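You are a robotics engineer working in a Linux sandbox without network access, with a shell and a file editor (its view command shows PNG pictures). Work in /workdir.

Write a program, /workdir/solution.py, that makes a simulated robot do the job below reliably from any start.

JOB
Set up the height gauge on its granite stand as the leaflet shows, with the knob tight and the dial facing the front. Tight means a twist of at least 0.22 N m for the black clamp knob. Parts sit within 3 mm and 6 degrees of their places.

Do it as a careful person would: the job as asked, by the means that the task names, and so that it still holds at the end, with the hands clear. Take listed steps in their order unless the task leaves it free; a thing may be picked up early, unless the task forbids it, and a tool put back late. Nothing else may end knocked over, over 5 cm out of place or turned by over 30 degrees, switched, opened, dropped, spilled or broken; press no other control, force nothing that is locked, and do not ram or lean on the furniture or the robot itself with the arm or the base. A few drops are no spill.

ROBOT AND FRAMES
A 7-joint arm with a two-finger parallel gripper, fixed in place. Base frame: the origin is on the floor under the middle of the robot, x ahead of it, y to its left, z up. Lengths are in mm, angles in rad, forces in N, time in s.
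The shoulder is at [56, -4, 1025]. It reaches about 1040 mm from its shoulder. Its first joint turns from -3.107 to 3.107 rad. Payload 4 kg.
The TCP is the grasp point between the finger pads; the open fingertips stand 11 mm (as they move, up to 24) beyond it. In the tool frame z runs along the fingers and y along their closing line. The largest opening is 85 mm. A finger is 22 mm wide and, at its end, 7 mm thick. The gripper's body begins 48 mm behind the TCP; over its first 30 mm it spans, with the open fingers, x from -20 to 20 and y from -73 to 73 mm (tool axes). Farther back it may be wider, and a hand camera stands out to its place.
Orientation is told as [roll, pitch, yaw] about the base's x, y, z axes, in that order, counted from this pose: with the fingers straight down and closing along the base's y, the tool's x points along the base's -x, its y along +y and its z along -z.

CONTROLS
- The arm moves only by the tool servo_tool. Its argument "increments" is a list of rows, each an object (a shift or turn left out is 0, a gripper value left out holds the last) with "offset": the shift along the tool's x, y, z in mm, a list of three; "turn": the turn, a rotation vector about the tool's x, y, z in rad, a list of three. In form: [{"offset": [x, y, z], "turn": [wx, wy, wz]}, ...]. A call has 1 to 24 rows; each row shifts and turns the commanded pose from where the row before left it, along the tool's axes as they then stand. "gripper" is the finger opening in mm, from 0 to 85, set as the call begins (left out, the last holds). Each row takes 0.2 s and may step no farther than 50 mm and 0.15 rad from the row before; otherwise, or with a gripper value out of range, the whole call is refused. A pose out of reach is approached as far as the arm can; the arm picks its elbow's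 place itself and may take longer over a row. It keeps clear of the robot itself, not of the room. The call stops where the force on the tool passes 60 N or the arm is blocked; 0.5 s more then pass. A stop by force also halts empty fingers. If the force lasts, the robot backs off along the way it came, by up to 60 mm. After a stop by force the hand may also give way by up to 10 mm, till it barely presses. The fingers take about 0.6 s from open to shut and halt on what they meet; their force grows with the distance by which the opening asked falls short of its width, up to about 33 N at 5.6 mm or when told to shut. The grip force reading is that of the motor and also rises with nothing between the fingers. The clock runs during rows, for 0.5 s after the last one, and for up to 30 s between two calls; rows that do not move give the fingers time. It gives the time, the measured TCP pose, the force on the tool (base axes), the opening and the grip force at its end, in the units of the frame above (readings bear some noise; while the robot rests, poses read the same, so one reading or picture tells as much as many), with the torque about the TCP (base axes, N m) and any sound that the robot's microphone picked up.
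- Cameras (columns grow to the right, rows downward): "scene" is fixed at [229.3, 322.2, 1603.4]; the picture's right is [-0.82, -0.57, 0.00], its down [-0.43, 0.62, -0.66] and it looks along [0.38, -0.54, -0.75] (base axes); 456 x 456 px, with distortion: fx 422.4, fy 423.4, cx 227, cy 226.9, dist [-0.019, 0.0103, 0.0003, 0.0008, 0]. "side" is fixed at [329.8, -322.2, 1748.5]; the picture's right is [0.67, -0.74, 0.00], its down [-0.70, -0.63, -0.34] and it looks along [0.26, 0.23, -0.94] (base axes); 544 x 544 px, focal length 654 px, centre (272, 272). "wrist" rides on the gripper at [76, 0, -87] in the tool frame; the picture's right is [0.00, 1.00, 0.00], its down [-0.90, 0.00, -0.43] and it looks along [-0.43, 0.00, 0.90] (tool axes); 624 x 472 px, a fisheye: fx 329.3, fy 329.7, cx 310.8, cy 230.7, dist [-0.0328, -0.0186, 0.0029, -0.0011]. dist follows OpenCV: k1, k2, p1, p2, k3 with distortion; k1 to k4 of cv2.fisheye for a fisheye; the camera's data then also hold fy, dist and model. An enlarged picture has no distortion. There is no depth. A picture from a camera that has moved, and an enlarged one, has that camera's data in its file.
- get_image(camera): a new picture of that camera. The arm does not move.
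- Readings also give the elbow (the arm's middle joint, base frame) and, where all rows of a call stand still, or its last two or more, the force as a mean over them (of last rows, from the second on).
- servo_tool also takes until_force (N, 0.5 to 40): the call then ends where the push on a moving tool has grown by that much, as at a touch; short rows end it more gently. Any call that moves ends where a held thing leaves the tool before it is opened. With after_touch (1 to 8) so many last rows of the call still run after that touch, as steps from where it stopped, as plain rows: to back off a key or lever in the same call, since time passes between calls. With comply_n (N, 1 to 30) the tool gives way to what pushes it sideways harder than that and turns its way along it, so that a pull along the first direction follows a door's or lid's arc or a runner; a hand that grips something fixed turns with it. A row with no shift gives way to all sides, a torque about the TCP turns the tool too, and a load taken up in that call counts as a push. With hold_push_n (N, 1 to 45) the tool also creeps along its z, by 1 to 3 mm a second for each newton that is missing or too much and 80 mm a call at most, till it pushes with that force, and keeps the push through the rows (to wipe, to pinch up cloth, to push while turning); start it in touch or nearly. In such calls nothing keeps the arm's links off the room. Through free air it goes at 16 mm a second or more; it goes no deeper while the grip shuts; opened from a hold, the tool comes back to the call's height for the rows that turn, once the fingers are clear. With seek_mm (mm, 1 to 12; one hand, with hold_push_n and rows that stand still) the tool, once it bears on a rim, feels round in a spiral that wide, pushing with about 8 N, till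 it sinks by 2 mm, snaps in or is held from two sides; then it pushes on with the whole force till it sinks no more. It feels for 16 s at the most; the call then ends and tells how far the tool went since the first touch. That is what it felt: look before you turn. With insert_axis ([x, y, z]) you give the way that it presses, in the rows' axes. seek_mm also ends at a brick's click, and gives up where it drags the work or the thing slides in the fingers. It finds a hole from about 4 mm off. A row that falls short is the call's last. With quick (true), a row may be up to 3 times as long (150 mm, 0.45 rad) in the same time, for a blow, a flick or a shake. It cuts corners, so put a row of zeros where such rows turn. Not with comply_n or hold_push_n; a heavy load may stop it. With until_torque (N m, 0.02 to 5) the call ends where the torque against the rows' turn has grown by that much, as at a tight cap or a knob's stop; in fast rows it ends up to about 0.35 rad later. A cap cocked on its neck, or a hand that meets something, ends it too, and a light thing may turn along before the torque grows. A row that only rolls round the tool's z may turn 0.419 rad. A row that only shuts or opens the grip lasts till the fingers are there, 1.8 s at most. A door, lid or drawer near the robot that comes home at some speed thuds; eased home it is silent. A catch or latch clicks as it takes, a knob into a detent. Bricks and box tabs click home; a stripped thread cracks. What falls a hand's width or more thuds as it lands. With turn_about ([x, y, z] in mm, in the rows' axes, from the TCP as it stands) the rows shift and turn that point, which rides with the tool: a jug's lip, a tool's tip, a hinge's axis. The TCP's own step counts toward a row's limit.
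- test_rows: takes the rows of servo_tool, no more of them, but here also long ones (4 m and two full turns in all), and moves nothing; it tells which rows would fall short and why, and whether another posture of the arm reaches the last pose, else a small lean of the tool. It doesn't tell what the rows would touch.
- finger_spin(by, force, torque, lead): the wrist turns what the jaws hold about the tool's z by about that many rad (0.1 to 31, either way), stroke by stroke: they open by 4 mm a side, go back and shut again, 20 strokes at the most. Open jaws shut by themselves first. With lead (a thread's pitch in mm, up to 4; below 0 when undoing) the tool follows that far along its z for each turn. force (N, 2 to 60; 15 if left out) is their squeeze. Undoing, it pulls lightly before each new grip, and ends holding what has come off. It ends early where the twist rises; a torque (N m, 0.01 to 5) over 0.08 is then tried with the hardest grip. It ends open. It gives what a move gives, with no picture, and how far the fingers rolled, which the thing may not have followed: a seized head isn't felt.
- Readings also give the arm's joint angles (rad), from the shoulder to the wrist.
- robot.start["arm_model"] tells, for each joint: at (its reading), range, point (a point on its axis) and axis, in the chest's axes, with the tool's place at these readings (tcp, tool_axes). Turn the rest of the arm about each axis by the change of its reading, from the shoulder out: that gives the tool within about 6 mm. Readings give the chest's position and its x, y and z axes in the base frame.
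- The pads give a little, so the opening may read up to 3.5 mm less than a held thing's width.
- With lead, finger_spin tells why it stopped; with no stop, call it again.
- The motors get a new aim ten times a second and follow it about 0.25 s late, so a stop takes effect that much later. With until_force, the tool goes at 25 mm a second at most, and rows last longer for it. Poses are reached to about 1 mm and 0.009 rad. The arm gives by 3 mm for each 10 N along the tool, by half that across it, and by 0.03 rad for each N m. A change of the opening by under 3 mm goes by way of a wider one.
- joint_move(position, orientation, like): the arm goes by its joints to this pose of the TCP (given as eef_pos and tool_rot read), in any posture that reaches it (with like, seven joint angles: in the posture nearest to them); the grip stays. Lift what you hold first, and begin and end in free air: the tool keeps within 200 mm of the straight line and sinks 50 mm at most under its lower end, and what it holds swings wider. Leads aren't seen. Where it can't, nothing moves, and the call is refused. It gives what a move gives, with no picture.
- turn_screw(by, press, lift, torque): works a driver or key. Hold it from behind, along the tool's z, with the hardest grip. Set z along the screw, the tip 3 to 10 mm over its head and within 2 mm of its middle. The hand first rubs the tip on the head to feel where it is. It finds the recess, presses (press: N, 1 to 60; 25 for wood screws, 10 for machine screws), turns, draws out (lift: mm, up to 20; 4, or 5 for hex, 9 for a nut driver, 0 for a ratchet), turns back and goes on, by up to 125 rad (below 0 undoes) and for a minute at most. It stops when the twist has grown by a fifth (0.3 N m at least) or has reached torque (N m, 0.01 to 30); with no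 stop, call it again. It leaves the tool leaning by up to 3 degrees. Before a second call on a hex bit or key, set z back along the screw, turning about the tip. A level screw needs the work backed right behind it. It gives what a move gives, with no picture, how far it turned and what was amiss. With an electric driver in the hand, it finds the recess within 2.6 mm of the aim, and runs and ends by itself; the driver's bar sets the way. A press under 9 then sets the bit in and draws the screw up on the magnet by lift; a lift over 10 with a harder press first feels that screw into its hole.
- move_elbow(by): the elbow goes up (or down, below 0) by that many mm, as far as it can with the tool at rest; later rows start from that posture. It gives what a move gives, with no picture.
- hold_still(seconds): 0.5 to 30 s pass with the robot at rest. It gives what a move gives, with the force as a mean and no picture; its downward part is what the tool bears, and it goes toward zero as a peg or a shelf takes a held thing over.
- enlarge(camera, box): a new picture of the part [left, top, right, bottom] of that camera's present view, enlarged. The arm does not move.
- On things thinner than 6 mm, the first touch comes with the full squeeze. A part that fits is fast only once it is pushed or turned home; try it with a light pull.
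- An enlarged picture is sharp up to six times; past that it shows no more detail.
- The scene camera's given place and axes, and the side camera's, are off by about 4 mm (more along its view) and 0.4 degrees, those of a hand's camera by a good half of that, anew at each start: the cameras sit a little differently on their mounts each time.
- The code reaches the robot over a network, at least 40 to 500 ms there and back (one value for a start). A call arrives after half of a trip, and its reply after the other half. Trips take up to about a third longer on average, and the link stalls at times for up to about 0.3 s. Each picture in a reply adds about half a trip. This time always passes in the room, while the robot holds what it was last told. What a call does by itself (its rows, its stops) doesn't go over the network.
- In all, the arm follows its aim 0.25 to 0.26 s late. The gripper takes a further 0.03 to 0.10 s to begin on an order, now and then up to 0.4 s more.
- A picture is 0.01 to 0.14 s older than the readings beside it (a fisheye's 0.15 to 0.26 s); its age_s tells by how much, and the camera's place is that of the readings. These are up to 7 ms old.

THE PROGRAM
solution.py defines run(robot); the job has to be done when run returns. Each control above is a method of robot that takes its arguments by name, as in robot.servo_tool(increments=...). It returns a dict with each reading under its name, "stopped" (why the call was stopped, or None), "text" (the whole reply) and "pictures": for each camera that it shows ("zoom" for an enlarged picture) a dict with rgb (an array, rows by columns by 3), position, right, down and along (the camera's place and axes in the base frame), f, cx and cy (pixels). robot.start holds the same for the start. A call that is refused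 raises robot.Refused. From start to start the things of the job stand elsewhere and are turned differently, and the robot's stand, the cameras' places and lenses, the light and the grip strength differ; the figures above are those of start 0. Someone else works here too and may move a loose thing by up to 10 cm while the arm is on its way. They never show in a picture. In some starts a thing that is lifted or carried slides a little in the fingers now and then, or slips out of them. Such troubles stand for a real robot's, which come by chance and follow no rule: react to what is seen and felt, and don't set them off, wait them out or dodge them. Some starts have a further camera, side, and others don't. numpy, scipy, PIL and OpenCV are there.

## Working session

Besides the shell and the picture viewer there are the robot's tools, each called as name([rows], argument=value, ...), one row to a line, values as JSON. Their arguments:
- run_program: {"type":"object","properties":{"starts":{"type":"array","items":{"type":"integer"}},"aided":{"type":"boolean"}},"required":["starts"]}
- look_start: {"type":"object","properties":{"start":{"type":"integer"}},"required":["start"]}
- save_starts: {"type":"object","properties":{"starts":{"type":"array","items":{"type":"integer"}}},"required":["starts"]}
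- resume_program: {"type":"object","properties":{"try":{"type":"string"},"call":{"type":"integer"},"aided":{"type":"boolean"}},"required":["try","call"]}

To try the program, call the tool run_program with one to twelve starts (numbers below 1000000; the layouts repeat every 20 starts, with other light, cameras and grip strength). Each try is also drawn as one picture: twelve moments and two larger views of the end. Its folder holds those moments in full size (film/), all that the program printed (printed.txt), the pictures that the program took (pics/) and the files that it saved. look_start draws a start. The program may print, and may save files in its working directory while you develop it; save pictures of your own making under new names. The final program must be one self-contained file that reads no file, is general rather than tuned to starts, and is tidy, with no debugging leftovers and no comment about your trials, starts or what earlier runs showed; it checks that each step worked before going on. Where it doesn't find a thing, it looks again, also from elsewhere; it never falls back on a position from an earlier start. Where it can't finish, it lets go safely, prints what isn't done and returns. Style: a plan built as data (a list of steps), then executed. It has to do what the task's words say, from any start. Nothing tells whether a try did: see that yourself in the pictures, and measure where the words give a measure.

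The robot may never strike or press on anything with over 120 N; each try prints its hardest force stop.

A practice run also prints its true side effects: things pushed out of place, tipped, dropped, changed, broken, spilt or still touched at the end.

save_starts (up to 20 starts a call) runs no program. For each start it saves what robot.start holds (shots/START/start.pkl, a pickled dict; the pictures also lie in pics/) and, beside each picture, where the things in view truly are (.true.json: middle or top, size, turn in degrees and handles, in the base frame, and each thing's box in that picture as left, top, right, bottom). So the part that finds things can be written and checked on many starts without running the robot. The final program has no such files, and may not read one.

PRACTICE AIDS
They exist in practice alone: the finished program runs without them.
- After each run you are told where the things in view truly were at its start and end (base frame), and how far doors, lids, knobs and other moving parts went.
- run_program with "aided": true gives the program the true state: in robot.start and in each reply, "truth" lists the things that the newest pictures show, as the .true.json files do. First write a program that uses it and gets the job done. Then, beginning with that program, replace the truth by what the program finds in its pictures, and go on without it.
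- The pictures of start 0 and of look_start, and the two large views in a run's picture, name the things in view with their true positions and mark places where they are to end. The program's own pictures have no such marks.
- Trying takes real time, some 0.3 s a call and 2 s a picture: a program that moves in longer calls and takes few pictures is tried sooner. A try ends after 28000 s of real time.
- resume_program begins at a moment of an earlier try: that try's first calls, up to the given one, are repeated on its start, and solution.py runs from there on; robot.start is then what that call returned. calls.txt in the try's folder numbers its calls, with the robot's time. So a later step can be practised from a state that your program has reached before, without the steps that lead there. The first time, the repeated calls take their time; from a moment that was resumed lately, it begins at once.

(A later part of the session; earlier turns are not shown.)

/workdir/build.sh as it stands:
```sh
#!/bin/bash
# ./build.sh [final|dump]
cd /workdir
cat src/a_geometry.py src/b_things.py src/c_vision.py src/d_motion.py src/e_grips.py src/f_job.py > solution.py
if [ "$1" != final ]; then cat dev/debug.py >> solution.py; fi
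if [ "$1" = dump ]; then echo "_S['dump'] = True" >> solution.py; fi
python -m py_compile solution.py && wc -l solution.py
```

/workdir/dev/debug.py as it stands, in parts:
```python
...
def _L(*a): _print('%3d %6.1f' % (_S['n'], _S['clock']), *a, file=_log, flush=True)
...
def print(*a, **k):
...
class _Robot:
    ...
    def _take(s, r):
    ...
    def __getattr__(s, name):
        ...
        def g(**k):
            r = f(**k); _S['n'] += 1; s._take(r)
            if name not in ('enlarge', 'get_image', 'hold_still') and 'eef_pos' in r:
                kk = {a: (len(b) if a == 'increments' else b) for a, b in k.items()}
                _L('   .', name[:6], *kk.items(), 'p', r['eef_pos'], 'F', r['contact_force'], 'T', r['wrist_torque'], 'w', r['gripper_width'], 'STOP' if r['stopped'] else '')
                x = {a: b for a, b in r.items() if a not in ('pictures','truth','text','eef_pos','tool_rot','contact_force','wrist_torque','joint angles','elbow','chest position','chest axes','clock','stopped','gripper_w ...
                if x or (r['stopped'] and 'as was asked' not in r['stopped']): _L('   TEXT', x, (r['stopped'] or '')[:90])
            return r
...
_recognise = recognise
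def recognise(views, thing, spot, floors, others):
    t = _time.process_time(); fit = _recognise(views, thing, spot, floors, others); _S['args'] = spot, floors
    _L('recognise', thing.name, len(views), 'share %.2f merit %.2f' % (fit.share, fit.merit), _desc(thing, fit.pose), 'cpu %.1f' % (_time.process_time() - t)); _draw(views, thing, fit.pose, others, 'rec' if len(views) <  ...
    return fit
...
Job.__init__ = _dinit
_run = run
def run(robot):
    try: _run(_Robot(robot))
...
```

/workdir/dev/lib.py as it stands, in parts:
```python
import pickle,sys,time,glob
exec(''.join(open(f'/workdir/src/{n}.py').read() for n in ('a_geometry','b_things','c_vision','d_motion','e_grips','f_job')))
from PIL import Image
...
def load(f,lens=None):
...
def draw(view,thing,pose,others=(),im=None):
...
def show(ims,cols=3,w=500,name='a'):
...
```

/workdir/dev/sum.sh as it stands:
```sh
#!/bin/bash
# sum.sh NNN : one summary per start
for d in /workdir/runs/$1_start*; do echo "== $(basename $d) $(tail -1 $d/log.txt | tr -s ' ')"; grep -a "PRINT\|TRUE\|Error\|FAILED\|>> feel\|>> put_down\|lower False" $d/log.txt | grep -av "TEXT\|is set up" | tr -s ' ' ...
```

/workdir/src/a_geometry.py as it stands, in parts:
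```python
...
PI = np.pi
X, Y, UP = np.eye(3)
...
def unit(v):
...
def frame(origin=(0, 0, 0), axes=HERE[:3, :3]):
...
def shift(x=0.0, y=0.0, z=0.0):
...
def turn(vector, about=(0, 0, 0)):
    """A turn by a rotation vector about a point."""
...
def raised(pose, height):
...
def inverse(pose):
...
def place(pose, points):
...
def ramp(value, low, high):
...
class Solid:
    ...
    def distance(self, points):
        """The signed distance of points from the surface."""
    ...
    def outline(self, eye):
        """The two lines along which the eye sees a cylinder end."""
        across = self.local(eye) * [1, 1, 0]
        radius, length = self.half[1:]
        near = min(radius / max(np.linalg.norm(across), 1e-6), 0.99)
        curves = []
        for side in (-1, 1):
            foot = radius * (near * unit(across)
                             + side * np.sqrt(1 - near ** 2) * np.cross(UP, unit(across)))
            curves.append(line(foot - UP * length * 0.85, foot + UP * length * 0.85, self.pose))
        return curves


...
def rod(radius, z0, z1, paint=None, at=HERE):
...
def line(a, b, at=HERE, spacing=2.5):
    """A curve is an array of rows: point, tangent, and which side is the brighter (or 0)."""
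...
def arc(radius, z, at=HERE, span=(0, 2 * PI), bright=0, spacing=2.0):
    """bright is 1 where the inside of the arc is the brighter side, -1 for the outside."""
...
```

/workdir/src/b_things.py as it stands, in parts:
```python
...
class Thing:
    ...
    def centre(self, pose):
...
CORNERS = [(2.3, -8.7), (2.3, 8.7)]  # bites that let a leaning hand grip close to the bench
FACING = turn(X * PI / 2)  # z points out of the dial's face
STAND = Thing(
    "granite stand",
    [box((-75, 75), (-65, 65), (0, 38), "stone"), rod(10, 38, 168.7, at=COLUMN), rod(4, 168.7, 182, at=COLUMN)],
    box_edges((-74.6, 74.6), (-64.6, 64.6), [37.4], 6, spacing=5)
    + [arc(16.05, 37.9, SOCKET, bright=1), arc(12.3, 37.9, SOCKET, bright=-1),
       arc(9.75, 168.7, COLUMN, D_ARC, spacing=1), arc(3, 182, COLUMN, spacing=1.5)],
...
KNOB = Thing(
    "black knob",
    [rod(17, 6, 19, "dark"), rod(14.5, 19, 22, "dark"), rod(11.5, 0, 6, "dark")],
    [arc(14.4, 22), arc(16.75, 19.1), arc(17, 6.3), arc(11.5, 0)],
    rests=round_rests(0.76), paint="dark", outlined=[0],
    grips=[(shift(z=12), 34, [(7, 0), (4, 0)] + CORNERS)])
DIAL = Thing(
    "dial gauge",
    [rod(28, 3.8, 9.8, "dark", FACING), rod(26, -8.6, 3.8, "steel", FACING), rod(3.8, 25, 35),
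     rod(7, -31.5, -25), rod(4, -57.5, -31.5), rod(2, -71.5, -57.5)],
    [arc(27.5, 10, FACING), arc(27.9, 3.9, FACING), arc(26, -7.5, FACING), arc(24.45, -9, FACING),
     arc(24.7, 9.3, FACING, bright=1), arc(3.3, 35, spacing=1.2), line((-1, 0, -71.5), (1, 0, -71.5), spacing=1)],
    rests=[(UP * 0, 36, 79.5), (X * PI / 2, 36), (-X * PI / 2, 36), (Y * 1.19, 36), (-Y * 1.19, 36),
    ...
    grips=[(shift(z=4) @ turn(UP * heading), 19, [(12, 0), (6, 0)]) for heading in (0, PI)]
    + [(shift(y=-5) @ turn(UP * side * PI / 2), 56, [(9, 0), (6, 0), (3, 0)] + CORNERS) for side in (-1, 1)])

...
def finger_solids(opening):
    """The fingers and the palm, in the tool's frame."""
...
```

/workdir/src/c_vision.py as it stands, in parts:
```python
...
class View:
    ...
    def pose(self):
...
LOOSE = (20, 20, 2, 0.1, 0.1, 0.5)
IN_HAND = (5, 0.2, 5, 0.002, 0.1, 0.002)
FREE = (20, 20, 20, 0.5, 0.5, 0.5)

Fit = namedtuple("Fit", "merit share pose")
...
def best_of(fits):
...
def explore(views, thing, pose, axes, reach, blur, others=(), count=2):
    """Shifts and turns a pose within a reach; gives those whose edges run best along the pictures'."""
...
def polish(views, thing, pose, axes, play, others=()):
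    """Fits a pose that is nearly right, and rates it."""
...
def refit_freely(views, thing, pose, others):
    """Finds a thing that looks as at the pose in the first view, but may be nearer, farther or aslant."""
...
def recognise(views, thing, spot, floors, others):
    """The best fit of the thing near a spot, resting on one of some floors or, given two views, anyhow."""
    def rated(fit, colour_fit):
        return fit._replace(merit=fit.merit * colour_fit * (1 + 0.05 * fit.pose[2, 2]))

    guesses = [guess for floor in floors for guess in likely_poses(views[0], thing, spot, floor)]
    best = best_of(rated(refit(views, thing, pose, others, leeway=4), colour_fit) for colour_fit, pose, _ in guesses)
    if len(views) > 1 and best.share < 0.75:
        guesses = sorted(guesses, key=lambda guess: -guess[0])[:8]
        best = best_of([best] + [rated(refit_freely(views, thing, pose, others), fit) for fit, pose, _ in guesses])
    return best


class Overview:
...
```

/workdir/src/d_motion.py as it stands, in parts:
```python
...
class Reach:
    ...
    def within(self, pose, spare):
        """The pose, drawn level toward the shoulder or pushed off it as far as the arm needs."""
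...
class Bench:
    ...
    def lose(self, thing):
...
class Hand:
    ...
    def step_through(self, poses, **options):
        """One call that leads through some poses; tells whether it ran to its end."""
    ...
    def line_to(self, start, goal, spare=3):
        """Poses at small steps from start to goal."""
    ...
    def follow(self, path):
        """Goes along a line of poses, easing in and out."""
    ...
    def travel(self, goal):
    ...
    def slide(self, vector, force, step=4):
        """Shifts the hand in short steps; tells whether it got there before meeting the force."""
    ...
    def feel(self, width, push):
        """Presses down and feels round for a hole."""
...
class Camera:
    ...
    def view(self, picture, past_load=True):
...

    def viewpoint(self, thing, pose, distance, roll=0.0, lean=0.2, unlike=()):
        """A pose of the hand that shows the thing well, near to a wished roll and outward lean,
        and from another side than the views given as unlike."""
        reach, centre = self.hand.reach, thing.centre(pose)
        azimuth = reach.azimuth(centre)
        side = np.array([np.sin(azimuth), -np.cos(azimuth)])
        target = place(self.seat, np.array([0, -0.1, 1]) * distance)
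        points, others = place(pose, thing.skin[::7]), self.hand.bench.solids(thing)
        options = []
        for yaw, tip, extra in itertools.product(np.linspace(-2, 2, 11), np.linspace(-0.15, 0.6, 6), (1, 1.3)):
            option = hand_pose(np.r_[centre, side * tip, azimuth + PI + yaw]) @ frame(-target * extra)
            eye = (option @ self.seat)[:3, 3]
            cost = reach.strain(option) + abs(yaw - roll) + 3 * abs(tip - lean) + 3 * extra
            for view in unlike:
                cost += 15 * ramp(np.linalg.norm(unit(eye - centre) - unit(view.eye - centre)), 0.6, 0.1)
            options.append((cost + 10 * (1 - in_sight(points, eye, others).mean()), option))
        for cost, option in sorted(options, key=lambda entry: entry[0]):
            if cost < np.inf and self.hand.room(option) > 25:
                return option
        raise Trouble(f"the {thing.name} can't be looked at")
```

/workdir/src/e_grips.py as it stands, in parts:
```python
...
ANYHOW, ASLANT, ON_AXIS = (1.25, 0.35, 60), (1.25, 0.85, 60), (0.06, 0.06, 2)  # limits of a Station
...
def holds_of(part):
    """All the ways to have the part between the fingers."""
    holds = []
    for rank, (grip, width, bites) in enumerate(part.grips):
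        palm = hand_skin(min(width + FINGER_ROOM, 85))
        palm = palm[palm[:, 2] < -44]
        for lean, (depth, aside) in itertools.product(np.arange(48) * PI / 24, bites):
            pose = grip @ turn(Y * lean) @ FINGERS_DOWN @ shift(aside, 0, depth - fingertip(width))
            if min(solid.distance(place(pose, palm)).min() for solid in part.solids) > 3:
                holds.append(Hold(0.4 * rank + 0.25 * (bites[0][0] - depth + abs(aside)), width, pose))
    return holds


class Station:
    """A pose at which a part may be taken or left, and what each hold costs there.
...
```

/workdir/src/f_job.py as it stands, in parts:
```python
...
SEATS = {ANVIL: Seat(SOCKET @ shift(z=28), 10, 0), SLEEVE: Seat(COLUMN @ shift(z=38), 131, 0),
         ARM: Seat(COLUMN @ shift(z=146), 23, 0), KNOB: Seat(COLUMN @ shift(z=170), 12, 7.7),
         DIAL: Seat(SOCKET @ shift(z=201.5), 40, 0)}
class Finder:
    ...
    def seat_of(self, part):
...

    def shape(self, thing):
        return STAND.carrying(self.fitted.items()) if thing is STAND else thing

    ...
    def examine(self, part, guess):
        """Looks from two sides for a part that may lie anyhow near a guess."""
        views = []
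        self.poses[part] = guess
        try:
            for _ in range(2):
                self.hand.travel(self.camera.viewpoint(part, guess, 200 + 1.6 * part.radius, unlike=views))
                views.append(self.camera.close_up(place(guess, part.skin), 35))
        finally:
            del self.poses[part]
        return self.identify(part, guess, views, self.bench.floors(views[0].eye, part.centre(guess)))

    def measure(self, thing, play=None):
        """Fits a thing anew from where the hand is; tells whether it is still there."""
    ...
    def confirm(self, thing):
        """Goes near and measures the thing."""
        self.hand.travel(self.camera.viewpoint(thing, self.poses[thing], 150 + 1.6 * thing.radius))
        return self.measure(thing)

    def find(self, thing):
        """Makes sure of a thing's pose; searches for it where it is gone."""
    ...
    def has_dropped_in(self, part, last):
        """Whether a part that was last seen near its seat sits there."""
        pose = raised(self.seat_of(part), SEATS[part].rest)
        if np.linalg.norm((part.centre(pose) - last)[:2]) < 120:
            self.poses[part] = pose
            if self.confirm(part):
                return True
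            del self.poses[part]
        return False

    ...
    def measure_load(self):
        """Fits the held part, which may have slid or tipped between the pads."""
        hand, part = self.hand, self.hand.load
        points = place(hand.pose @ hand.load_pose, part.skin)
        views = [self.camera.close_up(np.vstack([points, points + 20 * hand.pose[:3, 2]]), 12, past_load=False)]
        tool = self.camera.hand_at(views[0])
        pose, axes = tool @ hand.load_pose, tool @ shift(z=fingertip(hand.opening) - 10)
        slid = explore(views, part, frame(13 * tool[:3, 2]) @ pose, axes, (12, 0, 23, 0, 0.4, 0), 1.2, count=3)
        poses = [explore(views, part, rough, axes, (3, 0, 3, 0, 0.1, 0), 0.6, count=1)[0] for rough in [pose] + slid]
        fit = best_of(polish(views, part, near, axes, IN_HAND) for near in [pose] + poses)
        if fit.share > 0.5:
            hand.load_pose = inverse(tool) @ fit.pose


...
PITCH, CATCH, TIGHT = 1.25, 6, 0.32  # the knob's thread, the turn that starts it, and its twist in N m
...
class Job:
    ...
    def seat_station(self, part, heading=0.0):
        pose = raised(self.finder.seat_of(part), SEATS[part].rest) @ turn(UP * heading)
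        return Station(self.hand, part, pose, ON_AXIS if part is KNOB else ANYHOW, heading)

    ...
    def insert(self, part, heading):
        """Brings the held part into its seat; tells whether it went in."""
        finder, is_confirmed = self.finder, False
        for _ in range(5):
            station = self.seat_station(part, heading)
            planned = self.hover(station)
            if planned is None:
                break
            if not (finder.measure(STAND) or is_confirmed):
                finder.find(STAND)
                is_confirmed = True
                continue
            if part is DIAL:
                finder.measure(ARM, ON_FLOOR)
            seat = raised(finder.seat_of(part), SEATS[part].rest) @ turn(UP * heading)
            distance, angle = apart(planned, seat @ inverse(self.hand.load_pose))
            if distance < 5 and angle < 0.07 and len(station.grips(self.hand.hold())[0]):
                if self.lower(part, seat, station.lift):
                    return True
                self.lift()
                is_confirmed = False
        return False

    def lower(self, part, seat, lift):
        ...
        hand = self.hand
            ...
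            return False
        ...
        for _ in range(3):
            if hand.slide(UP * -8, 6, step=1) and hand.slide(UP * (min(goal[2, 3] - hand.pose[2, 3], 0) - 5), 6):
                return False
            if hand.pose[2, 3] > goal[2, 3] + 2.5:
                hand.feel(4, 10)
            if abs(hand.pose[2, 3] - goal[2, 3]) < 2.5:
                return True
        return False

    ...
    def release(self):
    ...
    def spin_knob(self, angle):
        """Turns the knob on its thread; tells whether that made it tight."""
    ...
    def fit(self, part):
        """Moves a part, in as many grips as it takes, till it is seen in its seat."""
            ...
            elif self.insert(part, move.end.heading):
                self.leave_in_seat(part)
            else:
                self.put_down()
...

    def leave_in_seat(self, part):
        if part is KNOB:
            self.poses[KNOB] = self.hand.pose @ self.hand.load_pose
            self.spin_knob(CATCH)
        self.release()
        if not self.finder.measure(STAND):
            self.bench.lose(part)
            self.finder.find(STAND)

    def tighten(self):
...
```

```bash
cd /workdir; cp -r src src_018; python - <<'EOF'
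import re
def sub(path, old, new, count=1):
    s=open(path).read()
    assert s.count(old)>=1, (path, old)
    if count==1: assert s.count(old)==1, (path, old, s.count(old))
    open(path,'w').write(s.replace(old,new))
A,B,C,D,E,F=['src/'+n+'.py' for n in ('a_geometry','b_things','c_vision','d_motion','e_grips','f_job')]
# outline spacing: finer on thin rods
sub(A,"curves.append(line(foot - UP * length * 0.85, foot + UP * length * 0.85, self.pose))",
      "curves.append(line(foot - UP * length * 0.85, foot + UP * length * 0.85, self.pose,\n                               spacing=2.5 if radius > 10 else 1.2))")
sub(B,'''    [rod(28, 3.8, 9.8, "dark", FACING), rod(26, -8.6, 3.8, "steel", FACING), rod(3.8, 25, 35),
     rod(7, -31.5, -25), rod(4, -57.5, -31.5), rod(2, -71.5, -57.5)],
    [arc(27.5, 10, FACING), arc(27.9, 3.9, FACING), arc(26, -7.5, FACING), arc(24.45, -9, FACING),
     arc(24.7, 9.3, FACING, bright=1), arc(3.3, 35, spacing=1.2), line((-1, 0, -71.5), (1, 0, -71.5), spacing=1)],''',
'''    [rod(28, 3.8, 9.8, "dark", FACING), rod(26, -8.6, 3.8, "steel", FACING), rod(3.6, 25, 34.8),
     rod(7, -31.5, -25), rod(4, -57.5, -31.5), rod(2, -71.5, -57.5)],
    [arc(radius, z, FACING, bright=bright, spacing=3) for radius, z, bright in
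     ((27.6, 10, 0), (28, 3.9, 0), (26, -7.5, 0), (24.45, -9, 0), (24.7, 9.3, 1), (1.5, 10, -1))]
    + [arc(3.3, 34.8, spacing=1.5), arc(6.9, -31.5), line((-1, 0, -71.5), (1, 0, -71.5), spacing=0.5)],''')
sub(B,'''    + [(shift(y=-5) @ turn(UP * side * PI / 2), 56, [(9, 0), (6, 0), (3, 0)] + CORNERS) for side in (-1, 1)])''',
'''    + [(shift(y=y) @ turn(UP * side * PI / 2), width, bites) for side in (-1, 1) for y, width, bites in
       ((-5, 56, [(9, 0), (6, 0), (3, 0)]), (1.3, 52, [(3, 0)] + CORNERS))])''')
sub(C,'''def recognise(views, thing, spot, floors, others):''','''def find_stem(views, pose, others):
    """Fits a dial gauge that lies flat, trying either side up and every heading of its stem."""
    poses = [pose]
    for side in (pose, pose @ turn(UP * PI, Y * -0.5)):
        poses += explore(views, DIAL, side, side @ FACING, (0.5, 0.5, 0.5, 0, 0, PI), 0.7, others, 3)
    return best_of(polish(views, DIAL, pose, frame(DIAL.centre(pose)), LOOSE, others) for pose in poses)


def recognise(views, thing, spot, floors, others):''')
sub(C,'''        best = best_of([best] + [rated(refit_freely(views, thing, pose, others), fit) for fit, pose, _ in guesses])
''','''        best = best_of([best] + [rated(refit_freely(views, thing, pose, others), fit) for fit, pose, _ in guesses])
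    if thing is DIAL and best.merit and abs(best.pose[2, 1]) > 0.6:
        return find_stem(views, best.pose, others)
''')
EOF
cat > dev/t15.py <<'EOF'
exec(open('/workdir/dev/lib.py').read())
ims=[]
for f in sys.argv[1:]:
    d=load(f); t=time.time(); th=d['thing']; fit=recognise(d['views'],th,*d['args'],d['others']); p=fit.pose
    T=d['T'].get({'black knob':'black clamp knob','blue arm':'blue gauge arm','brass sleeve':'brass height sleeve'}.get(th.name,th.name),{})
    print(f[-24:],'%.2f'%fit.share,th.centre(p),'%.1f %.1f'%(np.degrees(np.arctan2(p[1,0],p[0,0])),np.degrees(np.arccos(p[2,2]))),T.get('centre'),T.get('yaw'),T.get('tilt'),'%.1fs'%(time.time()-t))
    ims+=[draw(v,th,p,d['others']) for v in d['views']]
show(ims,6,320)
EOF
python dev/t15.py runs/018_start52/*gauge_exa.pkl
```

```text
rt52/f1002_gauge_exa.pkl 0.71 [560.24 118.93 747.34] -175.0 90.0 [560.0, 119.0, 749.0] -175.0 90 8.4s
art52/f648_gauge_exa.pkl 0.76 [ 638.86 -195.76  748.58] -174.3 91.1 [638.0, -195.0, 749.0] -174.0 90 4.2s
art52/f678_gauge_exa.pkl 0.76 [ 629.81 -244.65  747.82] 179.7 90.0 [629.0, -244.0, 749.0] 180.0 90 9.2s
art52/f701_gauge_exa.pkl 0.82 [ 637.38 -252.9   748.11] 173.4 90.1 [637.0, -253.0, 749.0] 174.0 90 7.2s
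art52/f722_gauge_exa.pkl 0.83 [ 637.1  -255.35  748.68] 171.7 90.2 [637.0, -255.0, 749.0] 172.0 90 7.0s
art52/f755_gauge_exa.pkl 0.77 [ 414.79 -216.61  747.66] -0.1 89.6 [414.0, -216.0, 749.0] 0.0 90 3.6s
art52/f840_gauge_exa.pkl 0.78 [564.69 -18.47 918.9 ] 133.6 90.2 [564.0, -18.0, 919.0] 134.0 90 19.1s
art52/f939_gauge_exa.pkl 0.70 [561.34 141.71 747.48] -128.8 88.3 [560.0, 141.0, 749.0] -127.0 90 6.7s
art52/f970_gauge_exa.pkl 0.77 [659.02 174.05 747.97] 29.7 89.4 [658.0, 174.0, 749.0] 30.0 90 3.8s
```

```bash
cd /workdir; cat > dev/ed.py <<'EOF'
def sub(path, old, new, count=1):
    s=open(path).read()
    assert s.count(old)>=1, (path, old)
    if count==1: assert s.count(old)==1, (path, old, s.count(old))
    open(path,'w').write(s.replace(old,new))
A,B,C,D,E,F=['/workdir/src/'+n+'.py' for n in ('a_geometry','b_things','c_vision','d_motion','e_grips','f_job')]
G='/workdir/dev/debug.py'
EOF
python - <<'EOF'
exec(open('/workdir/dev/ed.py').read())
sub(B,"((-5, 56, [(9, 0), (6, 0), (3, 0)]), (1.3, 52, [(3, 0)] + CORNERS))])","((-6.8, 56, [(9, 0), (6, 0)]), (1.3, 52, [(3, 0)] + CORNERS))])")
sub(E,'''            if min(solid.distance(place(pose, palm)).min() for solid in part.solids) > 3:
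''','''            skin = place(inverse(pose), part.skin)
            if (min(solid.distance(place(pose, palm)).min() for solid in part.solids) > 3
                    and min(solid.distance(skin).min() for solid in finger_solids(width + 1)) > 0):
''')
sub(D,'''    def viewpoint(self, thing, pose, distance, roll=0.0, lean=0.2, unlike=()):
        """A pose of the hand that shows the thing well, near to a wished roll and outward lean,
        and from another side than the views given as unlike."""''','''    def viewpoint(self, thing, pose, distance, roll=0.0, lean=0.1, not_from=()):
        """A pose of the hand that shows the thing well, near to a wished roll and outward lean,
        and not from some directions."""''')
sub(D,'''            for view in unlike:
                cost += 15 * ramp(np.linalg.norm(unit(eye - centre) - unit(view.eye - centre)), 0.6, 0.1)
''','''            cost += sum(15 * ramp(np.linalg.norm(unit(eye - centre) - way), 0.5, 0.1) for way in not_from)
''')
sub(F,'''            for _ in range(2):
                self.hand.travel(self.camera.viewpoint(part, guess, 200 + 1.6 * part.radius, unlike=views))
''','''            for _ in range(2):
                ways = [unit(view.eye - part.centre(guess)) for view in views] + [UP]
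                self.hand.travel(self.camera.viewpoint(part, guess, 200 + 1.6 * part.radius, not_from=ways))
''')
sub(F,"self.poses[thing], 150 + 1.6 * thing.radius))","self.poses[thing], 150 + 1.6 * thing.radius, not_from=[UP]))")
sub(F,'''    def shape(self, thing):''','''    def rest_of(self, part, heading=0.0):
        """Where a part stops when it is put into its seat."""
        return raised(self.seat_of(part), SEATS[part].rest) @ turn(UP * heading)

    def shape(self, thing):''')
sub(F,"pose = raised(self.seat_of(part), SEATS[part].rest)\n","pose = self.rest_of(part)\n")
sub(F,'''        pose = raised(self.finder.seat_of(part), SEATS[part].rest) @ turn(UP * heading)
        return Station(self.hand, part, pose, ON_AXIS if part is KNOB else ANYHOW, heading)''',
'''        limits = ON_AXIS if part is KNOB else ANYHOW
        return Station(self.hand, part, self.finder.rest_of(part, heading), limits, heading)''')
sub(F,"seat = raised(finder.seat_of(part), SEATS[part].rest) @ turn(UP * heading)","seat = finder.rest_of(part, heading)")
sub(F,'''            if hand.slide(UP * -8, 6, step=1) and hand.slide(UP * (min(goal[2, 3] - hand.pose[2, 3], 0) - 5), 6):
                return False
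            if hand.pose[2, 3] > goal[2, 3] + 2.5:
                hand.feel(4, 10)
            if abs(hand.pose[2, 3] - goal[2, 3]) < 2.5:
                return True
        return False''','''            if hand.slide(UP * -8, 10, step=1) and hand.slide(UP * (min(goal[2, 3] - hand.pose[2, 3], 0) - 10), 8):
                return False
            if hand.pose[2, 3] > goal[2, 3] + 2.5:
                hand.feel(4, 10)
            if hand.pose[2, 3] < goal[2, 3] + 2.5:
                return hand.pose[2, 3] > goal[2, 3] - 6
        return False''')
sub(F,"self.leave_in_seat(part)\n","self.leave_in_seat(part, move.end.heading)\n")
sub(F,'''    def leave_in_seat(self, part):
        if part is KNOB:
            self.poses[KNOB] = self.hand.pose @ self.hand.load_pose
            self.spin_knob(CATCH)
        self.release()
        if not self.finder.measure(STAND):
            self.bench.lose(part)
            self.finder.find(STAND)
''','''    def leave_in_seat(self, part, heading):
        """Lets go of a part in its seat; the knob is first started on its thread."""
        if part is KNOB:
            self.poses[KNOB] = self.finder.rest_of(KNOB)
            self.spin_knob(CATCH)
        self.release()
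        if not self.finder.measure(STAND):
            self.bench.lose(part)
            self.finder.find(STAND)
        self.poses[part] = self.finder.rest_of(part, heading)
''')
sub(F,'''        poses = [explore(views, part, rough, axes, (3, 0, 3, 0, 0.1, 0), 0.6, count=1)[0] for rough in [pose] + slid]
        fit = best_of(polish(views, part, near, axes, IN_HAND) for near in [pose] + poses)
''','''        poses = [explore(views, part, rough, axes, (3, 0, 3, 0, 0.1, 0), 0.6, count=1)[0] for rough in [pose] + slid]
        play = BY_THE_RIM if part is DIAL and hand.opening > 40 else IN_HAND
        fit = best_of(polish(views, part, near, axes, play) for near in [pose] + poses)
''')
sub(C,'''IN_HAND = (5, 0.2, 5, 0.002, 0.1, 0.002)
''','''IN_HAND = (5, 0.2, 5, 0.002, 0.1, 0.002)
BY_THE_RIM = (5, 0.2, 5, 0.05, 0.1, 0.05)
''')
# debug helpers
sub(G,"r = f(**k); _S['n'] += 1; s._take(r)","if _S['n'] > _S.get('cap', 650): raise SystemError('call cap')\n            r = f(**k); _S['n'] += 1; s._take(r)")
sub(G,"_run = run\n",'''# fault injection: (part word, method after which the fingers open, nth time, extra rise, pitch)
_FAULTS = {}
def _fault(job, where):
    h = job.hand
    for f in _S['faults']:
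        if h.load and f[0] in h.load.name and f[1] == where:
            _S['faults'].remove(f); _L('FAULT', f)
            if where == 'lift': h.follow(h.line_to(h.aim, h.reach.within(raised(turn(np.array(f[3]), h.aim[:3, 3]) @ h.aim, f[2]), 10)))
            else: h.follow(h.line_to(h.aim, h.reach.within(frame(f[2]) @ h.aim, 10)))
            h.step_through([h.aim] * 3, gripper=85.); h.step_through([h.aim] * 5, gripper=0.)
_lift, _hover = Job.lift, Job.hover
def _flift(self): _lift(self); _fault(self, 'lift')
def _fhover(self, station): r = _hover(self, station); _fault(self, 'hover'); return r
Job.lift, Job.hover = _flift, _fhover
_run = run
''')
EOF
./build.sh dump; time python dev/plan.py | cut -c1-220
```

```text
1808 solution.py
0 anvi[c1 w42 l0>0 seat0] slee[c4 w32 l0>0 seat0]3s arm[c5 w34 l15>15 seat0] knob[c0 w34 l0>0 seat0] gaug[c1 w19 l7>7 seat0]
1 anvi[c1 w42 l0>0 seat0] slee[c4 w32 l0>0 seat0]3s arm[c3 w34 l0>0 seat0] knob[c0 w34 l0>0 seat0] gaug[c1 w19 l0>0 seat0]
2 anvi[c1 w42 l0>0 seat0] slee[c4 w32 l0>0 seat0]4s arm[c3 w34 l0>0 seat0] knob[c0 w34 l0>0 seat0] gaug[c1 w19 l0>0 seat0]
3 anvi[c1 w42 l0>0 seat0] slee[c4 w32 l0>0 seat0]3s arm[c6 w34 l0>0 seat0] knob[c0 w34 l0>0 seat0] gaug[c1 w19 l7>7 seat0]
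4 anvi[c1 w42 l0>0 seat0] slee[c4 w32 l7>7 seat0]2s arm[c6 w34 l0>0 seat0] knob[c0 w34 l0>0 seat0] gaug[c2 w56 l7>7 seat0]
5 anvi[c1 w42 l0>0 seat0] slee[c4 w32 l0>0 seat0]2s arm[c3 w34 l0>0 seat0] knob[c0 w34 l0>0 seat0] gaug[c1 w19 l0>0 seat0]
6 anvi[c1 w42 l7>7 seat0] slee[c4 w32 l7>7 seat0] arm[c3 w34 l0>0 seat0] knob[c3 w34 l0>0 seat0] gaug[c1 w19 l0>0 seat0]
7 anvi[c1 w42 l0>0 seat0] slee[c4 w32 l0>0 seat0]3s arm[c3 w34 l0>0 seat0] knob[c0 w34 l0>0 seat0] gaug[c1 w19 l0>0 seat0]
8 anvi[c1 w42 l0>0 seat0] slee[c4 w32 l0>0 seat0]3s arm[c4 w34 l7>7 seat0] knob[c0 w34 l0>0 seat0] gaug[c1 w19 l0>0 seat0]
9 anvi[c1 w42 l0>0 seat0] slee[c4 w32 l0>0 seat0] arm[c6 w34 l0>0 seat0] knob[c0 w34 l0>0 seat0] gaug[c1 w19 l0>0 seat0]
10 anvi[c1 w42 l0>0 seat0] slee[c4 w32 l7>7 seat0] arm[c4 w34 l0>0 seat0] knob[c1 w34 l0>0 seat0] gaug[c4 w56 l15>14 seat0]
11 anvi[c2 w42 l7>7 seat0] slee[c4 w32 l0>0 seat0]3s arm[c4 w34 l0>0 seat0] knob[c0 w34 l0>0 seat0] gaug[c4 w19 l15>15 seat0]
12 anvi[c1 w42 l0>0 seat0] slee[c4 w32 l0>0 seat0]3s arm[c3 w34 l7>7 seat0] knob[c0 w34 l0>0 seat0] gaug[c24 w52 l22>67 seat0]
13 anvi[c1 w42 l0>0 seat0] slee[c4 w32 l0>0 seat0]3s arm[c4 w34 l0>0 seat0] knob[c0 w34 l0>0 seat0] gaug[c8 w56 l7>7 seat150][c6 w19 l22>22 seat0]9s
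14 anvi[c1 w42 l0>0 seat0] slee[c5 w32 l15>14 seat0] arm[c3 w34 l7>7 seat0] knob[c5 w34 l0>0 seat0] gaug[c2 w56 l7>7 seat0]
15 anvi[c2 w42 l7>7 seat0] slee[c4 w32 l0>0 seat0]3s arm[c3 w34 l0>0 seat0] knob[c0 w34 l0>0 seat0] gaug[c0 w19 l0>0 seat0]
16 anvi[c1 w42 l0>0 seat0] slee[c4 w32 l0>0 seat0]3s arm[c3 w34 l0>0 seat0] knob[c0 w34 l0>0 seat0] gaug[c0 w19 l0>0 seat0]
17 anvi[c1 w42 l0>0 seat0] slee[c4 w32 l0>0 seat0]2s arm[c3 w34 l0>0 seat0] knob[c2 w34 l0>0 seat0] gaug[c1 w19 l0>0 seat0]
18 anvi[c1 w42 l0>0 seat0] slee[c4 w32 l0>0 seat0]2s arm[c11 w34 l22>22 seat0] knob[c0 w34 l0>0 seat0] gaug[c1 w19 l0>0 seat0]
19 anvi[c1 w42 l0>0 seat0] slee[c4 w32 l0>0 seat0]3s arm[c3 w34 l0>0 seat0] knob[c0 w34 l0>0 seat0] gaug[c1 w19 l0>0 seat0]
real	1m24.269s
user	1m22.813s
sys	0m0.172s
```

run_program(starts=[72,73,74,78,70,64], aided=true)

```text
start 72: the program ran to its end; ended at 727 s after 244 calls; force stops 0; side effects: none; picture: runs/019_start72/film.png
truly, at the start (base frame, mm): granite gauge stand middle [501.0, -117.0, 831.0], turned 158.0 degrees; round anvil middle [357.0, -87.0, 752.0], turned -57.0 degrees; brass height sleeve middle [439.0, 170.0, 794.0], turned -6.0 degrees; blue gauge arm middle [643.0, -397.0, 752.0], turned -49.0 degrees; dial gauge middle [638.0, -195.0, 749.0], turned -174.0 degrees; black clamp knob middle [396.0, -307.0, 751.0], turned -90.0 degrees; anvil holder middle [420.0, 40.0, 747.0], turned -90.0 degrees; green hose plug middle [425.0, 295.0, 748.0], turned -176.0 degrees; red hose plug middle [475.0, 295.0, 748.0], turned -176.0 degrees; blue hose plug middle [375.0, 295.0, 748.0], turned -176.0 degrees; yellow hose plug middle [525.0, 295.0, 748.0], turned -176.0 degrees; leaflet middle [790.0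, -70.0, 873.0], turned -91.0 degrees
truly, at the end (base frame, mm): granite gauge stand middle [501.0, -117.0, 831.0], turned 158.0 degrees; round anvil middle [512.0, -89.0, 780.0], turned -20.0 degrees; brass height sleeve middle [487.0, -149.0, 832.0], turned -49.0 degrees; blue gauge arm middle [499.0, -121.0, 898.0], turned 158.0 degrees; dial gauge middle [512.0, -89.0, 923.0], turned 158.0 degrees; black clamp knob middle [488.0, -150.0, 921.0], turned -97.0 degrees; anvil holder middle [420.0, 40.0, 747.0], turned -90.0 degrees
The height gauge is set up.

start 73: the program ran to its end; ended at 664 s after 267 calls; force stops 0; side effects: none; picture: runs/019_start73/film.png
truly, at the start (base frame, mm): granite gauge stand middle [700.0, -95.0, 831.0], turned 90.0 degrees; round anvil middle [750.0, 27.0, 752.0], turned -52.0 degrees; brass height sleeve middle [668.0, 104.0, 794.0], turned 107.0 degrees; blue gauge arm middle [559.0, -224.0, 752.0], turned 81.0 degrees; dial gauge middle [744.0, -244.0, 801.0], turned -115.0 degrees; black clamp knob middle [656.0, -308.0, 751.0], turned 50.0 degrees; blue hose plug middle [525.0, 295.0, 748.0], turned -176.0 degrees; green hose plug middle [575.0, 295.0, 748.0], turned -176.0 degrees; red hose plug middle [625.0, 295.0, 748.0], turned -176.0 degrees; yellow hose plug middle [675.0, 295.0, 748.0], turned -176.0 degrees; anvil holder middle [570.0, 40.0, 747.0], turned -90.0 degrees
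truly, at the end (base frame, mm): granite gauge stand middle [700.0, -95.0, 831.0], turned 90.0 degrees; round anvil middle [730.0, -95.0, 780.0], turned -165.0 degrees; brass height sleeve middle [665.0, -95.0, 832.0], turned 80.0 degrees; blue gauge arm middle [696.0, -95.0, 898.0], turned 91.0 degrees; dial gauge middle [730.0, -94.0, 923.0], turned 90.0 degrees; black clamp knob middle [665.0, -95.0, 921.0], turned 43.0 degrees; anvil holder middle [570.0, 40.0, 747.0], turned -90.0 degrees
The height gauge is set up.

start 74: the program ran to its end; ended at 971 s after 343 calls; force stops 0; side effects: none; picture: runs/019_start74/film.png
truly, at the start (base frame, mm): granite gauge stand middle [714.0, -3.0, 831.0], turned -108.0 degrees; round anvil middle [522.0, 2.0, 752.0], turned 158.0 degrees; brass height sleeve middle [708.0, 177.0, 794.0], turned -97.0 degrees; blue gauge arm middle [547.0, -140.0, 752.0], turned -49.0 degrees; dial gauge middle [752.0, -170.0, 801.0], turned -92.0 degrees; black clamp knob middle [571.0, -277.0, 751.0], turned 53.0 degrees; gauge holder middle [752.0, -170.0, 764.0], turned -92.0 degrees; anvil holder middle [570.0, 140.0, 747.0], turned -90.0 degrees
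truly, at the end (base frame, mm): granite gauge stand middle [714.0, -3.0, 831.0], turned -108.0 degrees; round anvil middle [685.0, 6.0, 780.0], turned 18.0 degrees; brass height sleeve middle [747.0, -13.0, 832.0], turned -128.0 degrees; blue gauge arm middle [718.0, -4.0, 898.0], turned -108.0 degrees; dial gauge middle [685.0, 7.0, 923.0], turned -106.0 degrees; black clamp knob middle [747.0, -14.0, 921.0], turned 50.0 degrees; anvil holder middle [570.0, 140.0, 747.0], turned -90.0 degrees
put the anvil into the socket: the fingers missed the round anvil
put the sleeve over the column: the brass sleeve slipped out of the fingers
The height gauge is set up.

start 78: the program ran to its end; ended at 662 s after 267 calls; force stops 0; side effects: none; picture: runs/019_start78/film.png
truly, at the start (base frame, mm): granite gauge stand middle [610.0, 66.0, 831.0], turned -102.0 degrees; round anvil middle [440.0, 58.0, 752.0], turned 77.0 degrees; brass height sleeve middle [405.0, 137.0, 794.0], turned -159.0 degrees; blue gauge arm middle [550.0, -167.0, 752.0], turned 169.0 degrees; dial gauge middle [632.0, -195.0, 801.0], turned -75.0 degrees; black clamp knob middle [459.0, -148.0, 751.0], turned 65.0 degrees; gauge holder middle [632.0, -195.0, 764.0], turned -75.0 degrees
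truly, at the end (base frame, mm): granite gauge stand middle [610.0, 66.0, 831.0], turned -102.0 degrees; round anvil middle [580.0, 72.0, 780.0], turned -134.0 degrees; brass height sleeve middle [644.0, 60.0, 832.0], turned -162.0 degrees; blue gauge arm middle [614.0, 66.0, 898.0], turned -102.0 degrees; dial gauge middle [581.0, 73.0, 923.0], turned -101.0 degrees; black clamp knob middle [644.0, 59.0, 921.0], turned 88.0 degrees; anvil holder middle [470.0, 190.0, 747.0], turned -90.0 degrees; gauge holder middle [632.0, -195.0, 764.0], turned -75.0 degrees
The height gauge is set up.

start 70: the program ran to its end; ended at 693 s after 228 calls; force stops 0; side effects: none; picture: runs/019_start70/film.png
truly, at the start (base frame, mm): granite gauge stand middle [697.0, -91.0, 831.0], turned 169.0 degrees; round anvil middle [679.0, 62.0, 752.0], turned 47.0 degrees; brass height sleeve middle [659.0, 140.0, 794.0], turned -51.0 degrees; blue gauge arm middle [499.0, -216.0, 752.0], turned 34.0 degrees; dial gauge middle [768.0, -259.0, 801.0], turned -76.0 degrees; black clamp knob middle [684.0, -243.0, 751.0], turned 118.0 degrees; anvil holder middle [570.0, 90.0, 747.0], turned -90.0 degrees; blue hose plug middle [525.0, 344.0, 748.0], turned -176.0 degrees; green hose plug middle [575.0, 344.0, 748.0], turned -176.0 degrees
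truly, at the end (base frame, mm): granite gauge stand middle [697.0, -91.0, 831.0], turned 169.0 degrees; round anvil middle [703.0, -61.0, 780.0], turned 26.0 degrees; brass height sleeve middle [689.0, -125.0, 832.0], turned -76.0 degrees; blue gauge arm middle [696.0, -95.0, 898.0], turned 168.0 degrees; dial gauge middle [703.0, -62.0, 923.0], turned 169.0 degrees; black clamp knob middle [690.0, -125.0, 921.0], turned 53.0 degrees; anvil holder middle [570.0, 90.0, 747.0], turned -90.0 degrees
The height gauge is set up.

start 64: the program ran to its end; ended at 585 s after 219 calls; force stops 0; side effects: none; picture: runs/019_start64/film.png
truly, at the start (base frame, mm): granite gauge stand middle [658.0, -129.0, 831.0], turned -83.0 degrees; round anvil middle [697.0, 155.0, 752.0], turned 70.0 degrees; brass height sleeve middle [471.0, -65.0, 794.0], turned -39.0 degrees; blue gauge arm middle [538.0, -63.0, 752.0], turned -6.0 degrees; dial gauge middle [705.0, -314.0, 801.0], turned -101.0 degrees; black clamp knob middle [554.0, -268.0, 751.0], turned 6.0 degrees
truly, at the end (base frame, mm): granite gauge stand middle [658.0, -129.0, 831.0], turned -83.0 degrees; round anvil middle [628.0, -133.0, 780.0], turned -70.0 degrees; brass height sleeve middle [693.0, -125.0, 832.0], turned -31.0 degrees; blue gauge arm middle [662.0, -128.0, 898.0], turned -83.0 degrees; dial gauge middle [628.0, -133.0, 923.0], turned -82.0 degrees; black clamp knob middle [692.0, -124.0, 921.0], turned -32.0 degrees; anvil holder middle [570.0, 40.0, 747.0], turned -90.0 degrees
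The height gauge is set up.
```

```bash
cd /workdir
dev/sum.sh 019
```

```text
== 019_start64 219 585.1 cpu 35.494612713
129 245.4 >> feel 4 10
219 585.1 TRUE anvil [0, 0, 0] t0 sleev [0, 0, 0] t0 arm [-1, 0, 0] t0 y0 knob [-1, -1, 0] t0 gauge [0, 0, 0] t0 y0
== 019_start70 228 692.7 cpu 34.96352024
228 692.7 TRUE anvil [0, -1, 0] t0 sleev [1, 0, 0] t0 arm [0, 0, 0] t0 y0 knob [0, 0, 0] t0 gauge [0, 1, 0] t0 y0
== 019_start72 244 726.8 cpu 42.796706939
219 665.4 FIT FAILED granite stand 0.00 n 0 [ 500.28 -116.97 831.06] yaw 158.2 tilt 0.1 | true [501.0, -117.0, 831.0] 158.0 0
228 693.4 FIT FAILED granite stand 0.00 n 0 [ 500.55 -116.6 830.97] yaw 158.2 tilt 0.1 | true [501.0, -117.0, 831.0] 158.0 0
244 726.8 TRUE anvil [0, 0, 0] t0 sleev [1, 0, 0] t0 arm [0, 0, 0] t0 y0 knob [0, 0, 0] t0 gauge [0, 1, 0] t0 y0
== 019_start73 267 663.6 cpu 48.192457828
267 663.6 TRUE anvil [0, 0, 0] t0 sleev [0, 0, 0] t0 arm [0, 0, 0] t0 y0 knob [0, 0, 0] t0 gauge [1, 1, 0] t0 y0
== 019_start74 343 971.2 cpu 56.799976251
 51 119.1 PRINT put the anvil into the socket: the fingers missed the round anvil
 57 129.9 FIT FAILED round anvil 0.00 n 0 [522.11 2.61 752.45] yaw -15.6 tilt 0.0 | true [512.0, -77.0, 752.0] 159.0 0
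155 355.6 PRINT put the sleeve over the column: the brass sleeve slipped out of the fingers
160 366.4 FIT FAILED brass sleeve 0.05 n 9 [746.91 -14.17 832.46] yaw -107.5 tilt 0.0 | true [506.0, -67.0, 756.0] -94.0 90
334 933.3 >> feel 4 10
343 971.2 TRUE anvil [0, 0, 0] t0 sleev [-1, -1, 0] t0 arm [0, 0, 0] t0 y0 knob [0, 0, 0] t0 gauge [-1, 0, 0] t0 y2
== 019_start78 267 662.2 cpu 44.445218908
 86 165.4 >> put_down
111 208.8 >> put_down
257 641.5 >> feel 4 10
267 662.2 TRUE anvil [0, -1, 0] t0 sleev [-1, 0, 0] t0 arm [-1, 0, 0] t0 y0 knob [0, 0, 0] t0 gauge [-1, 1, 0] t0 y0
```

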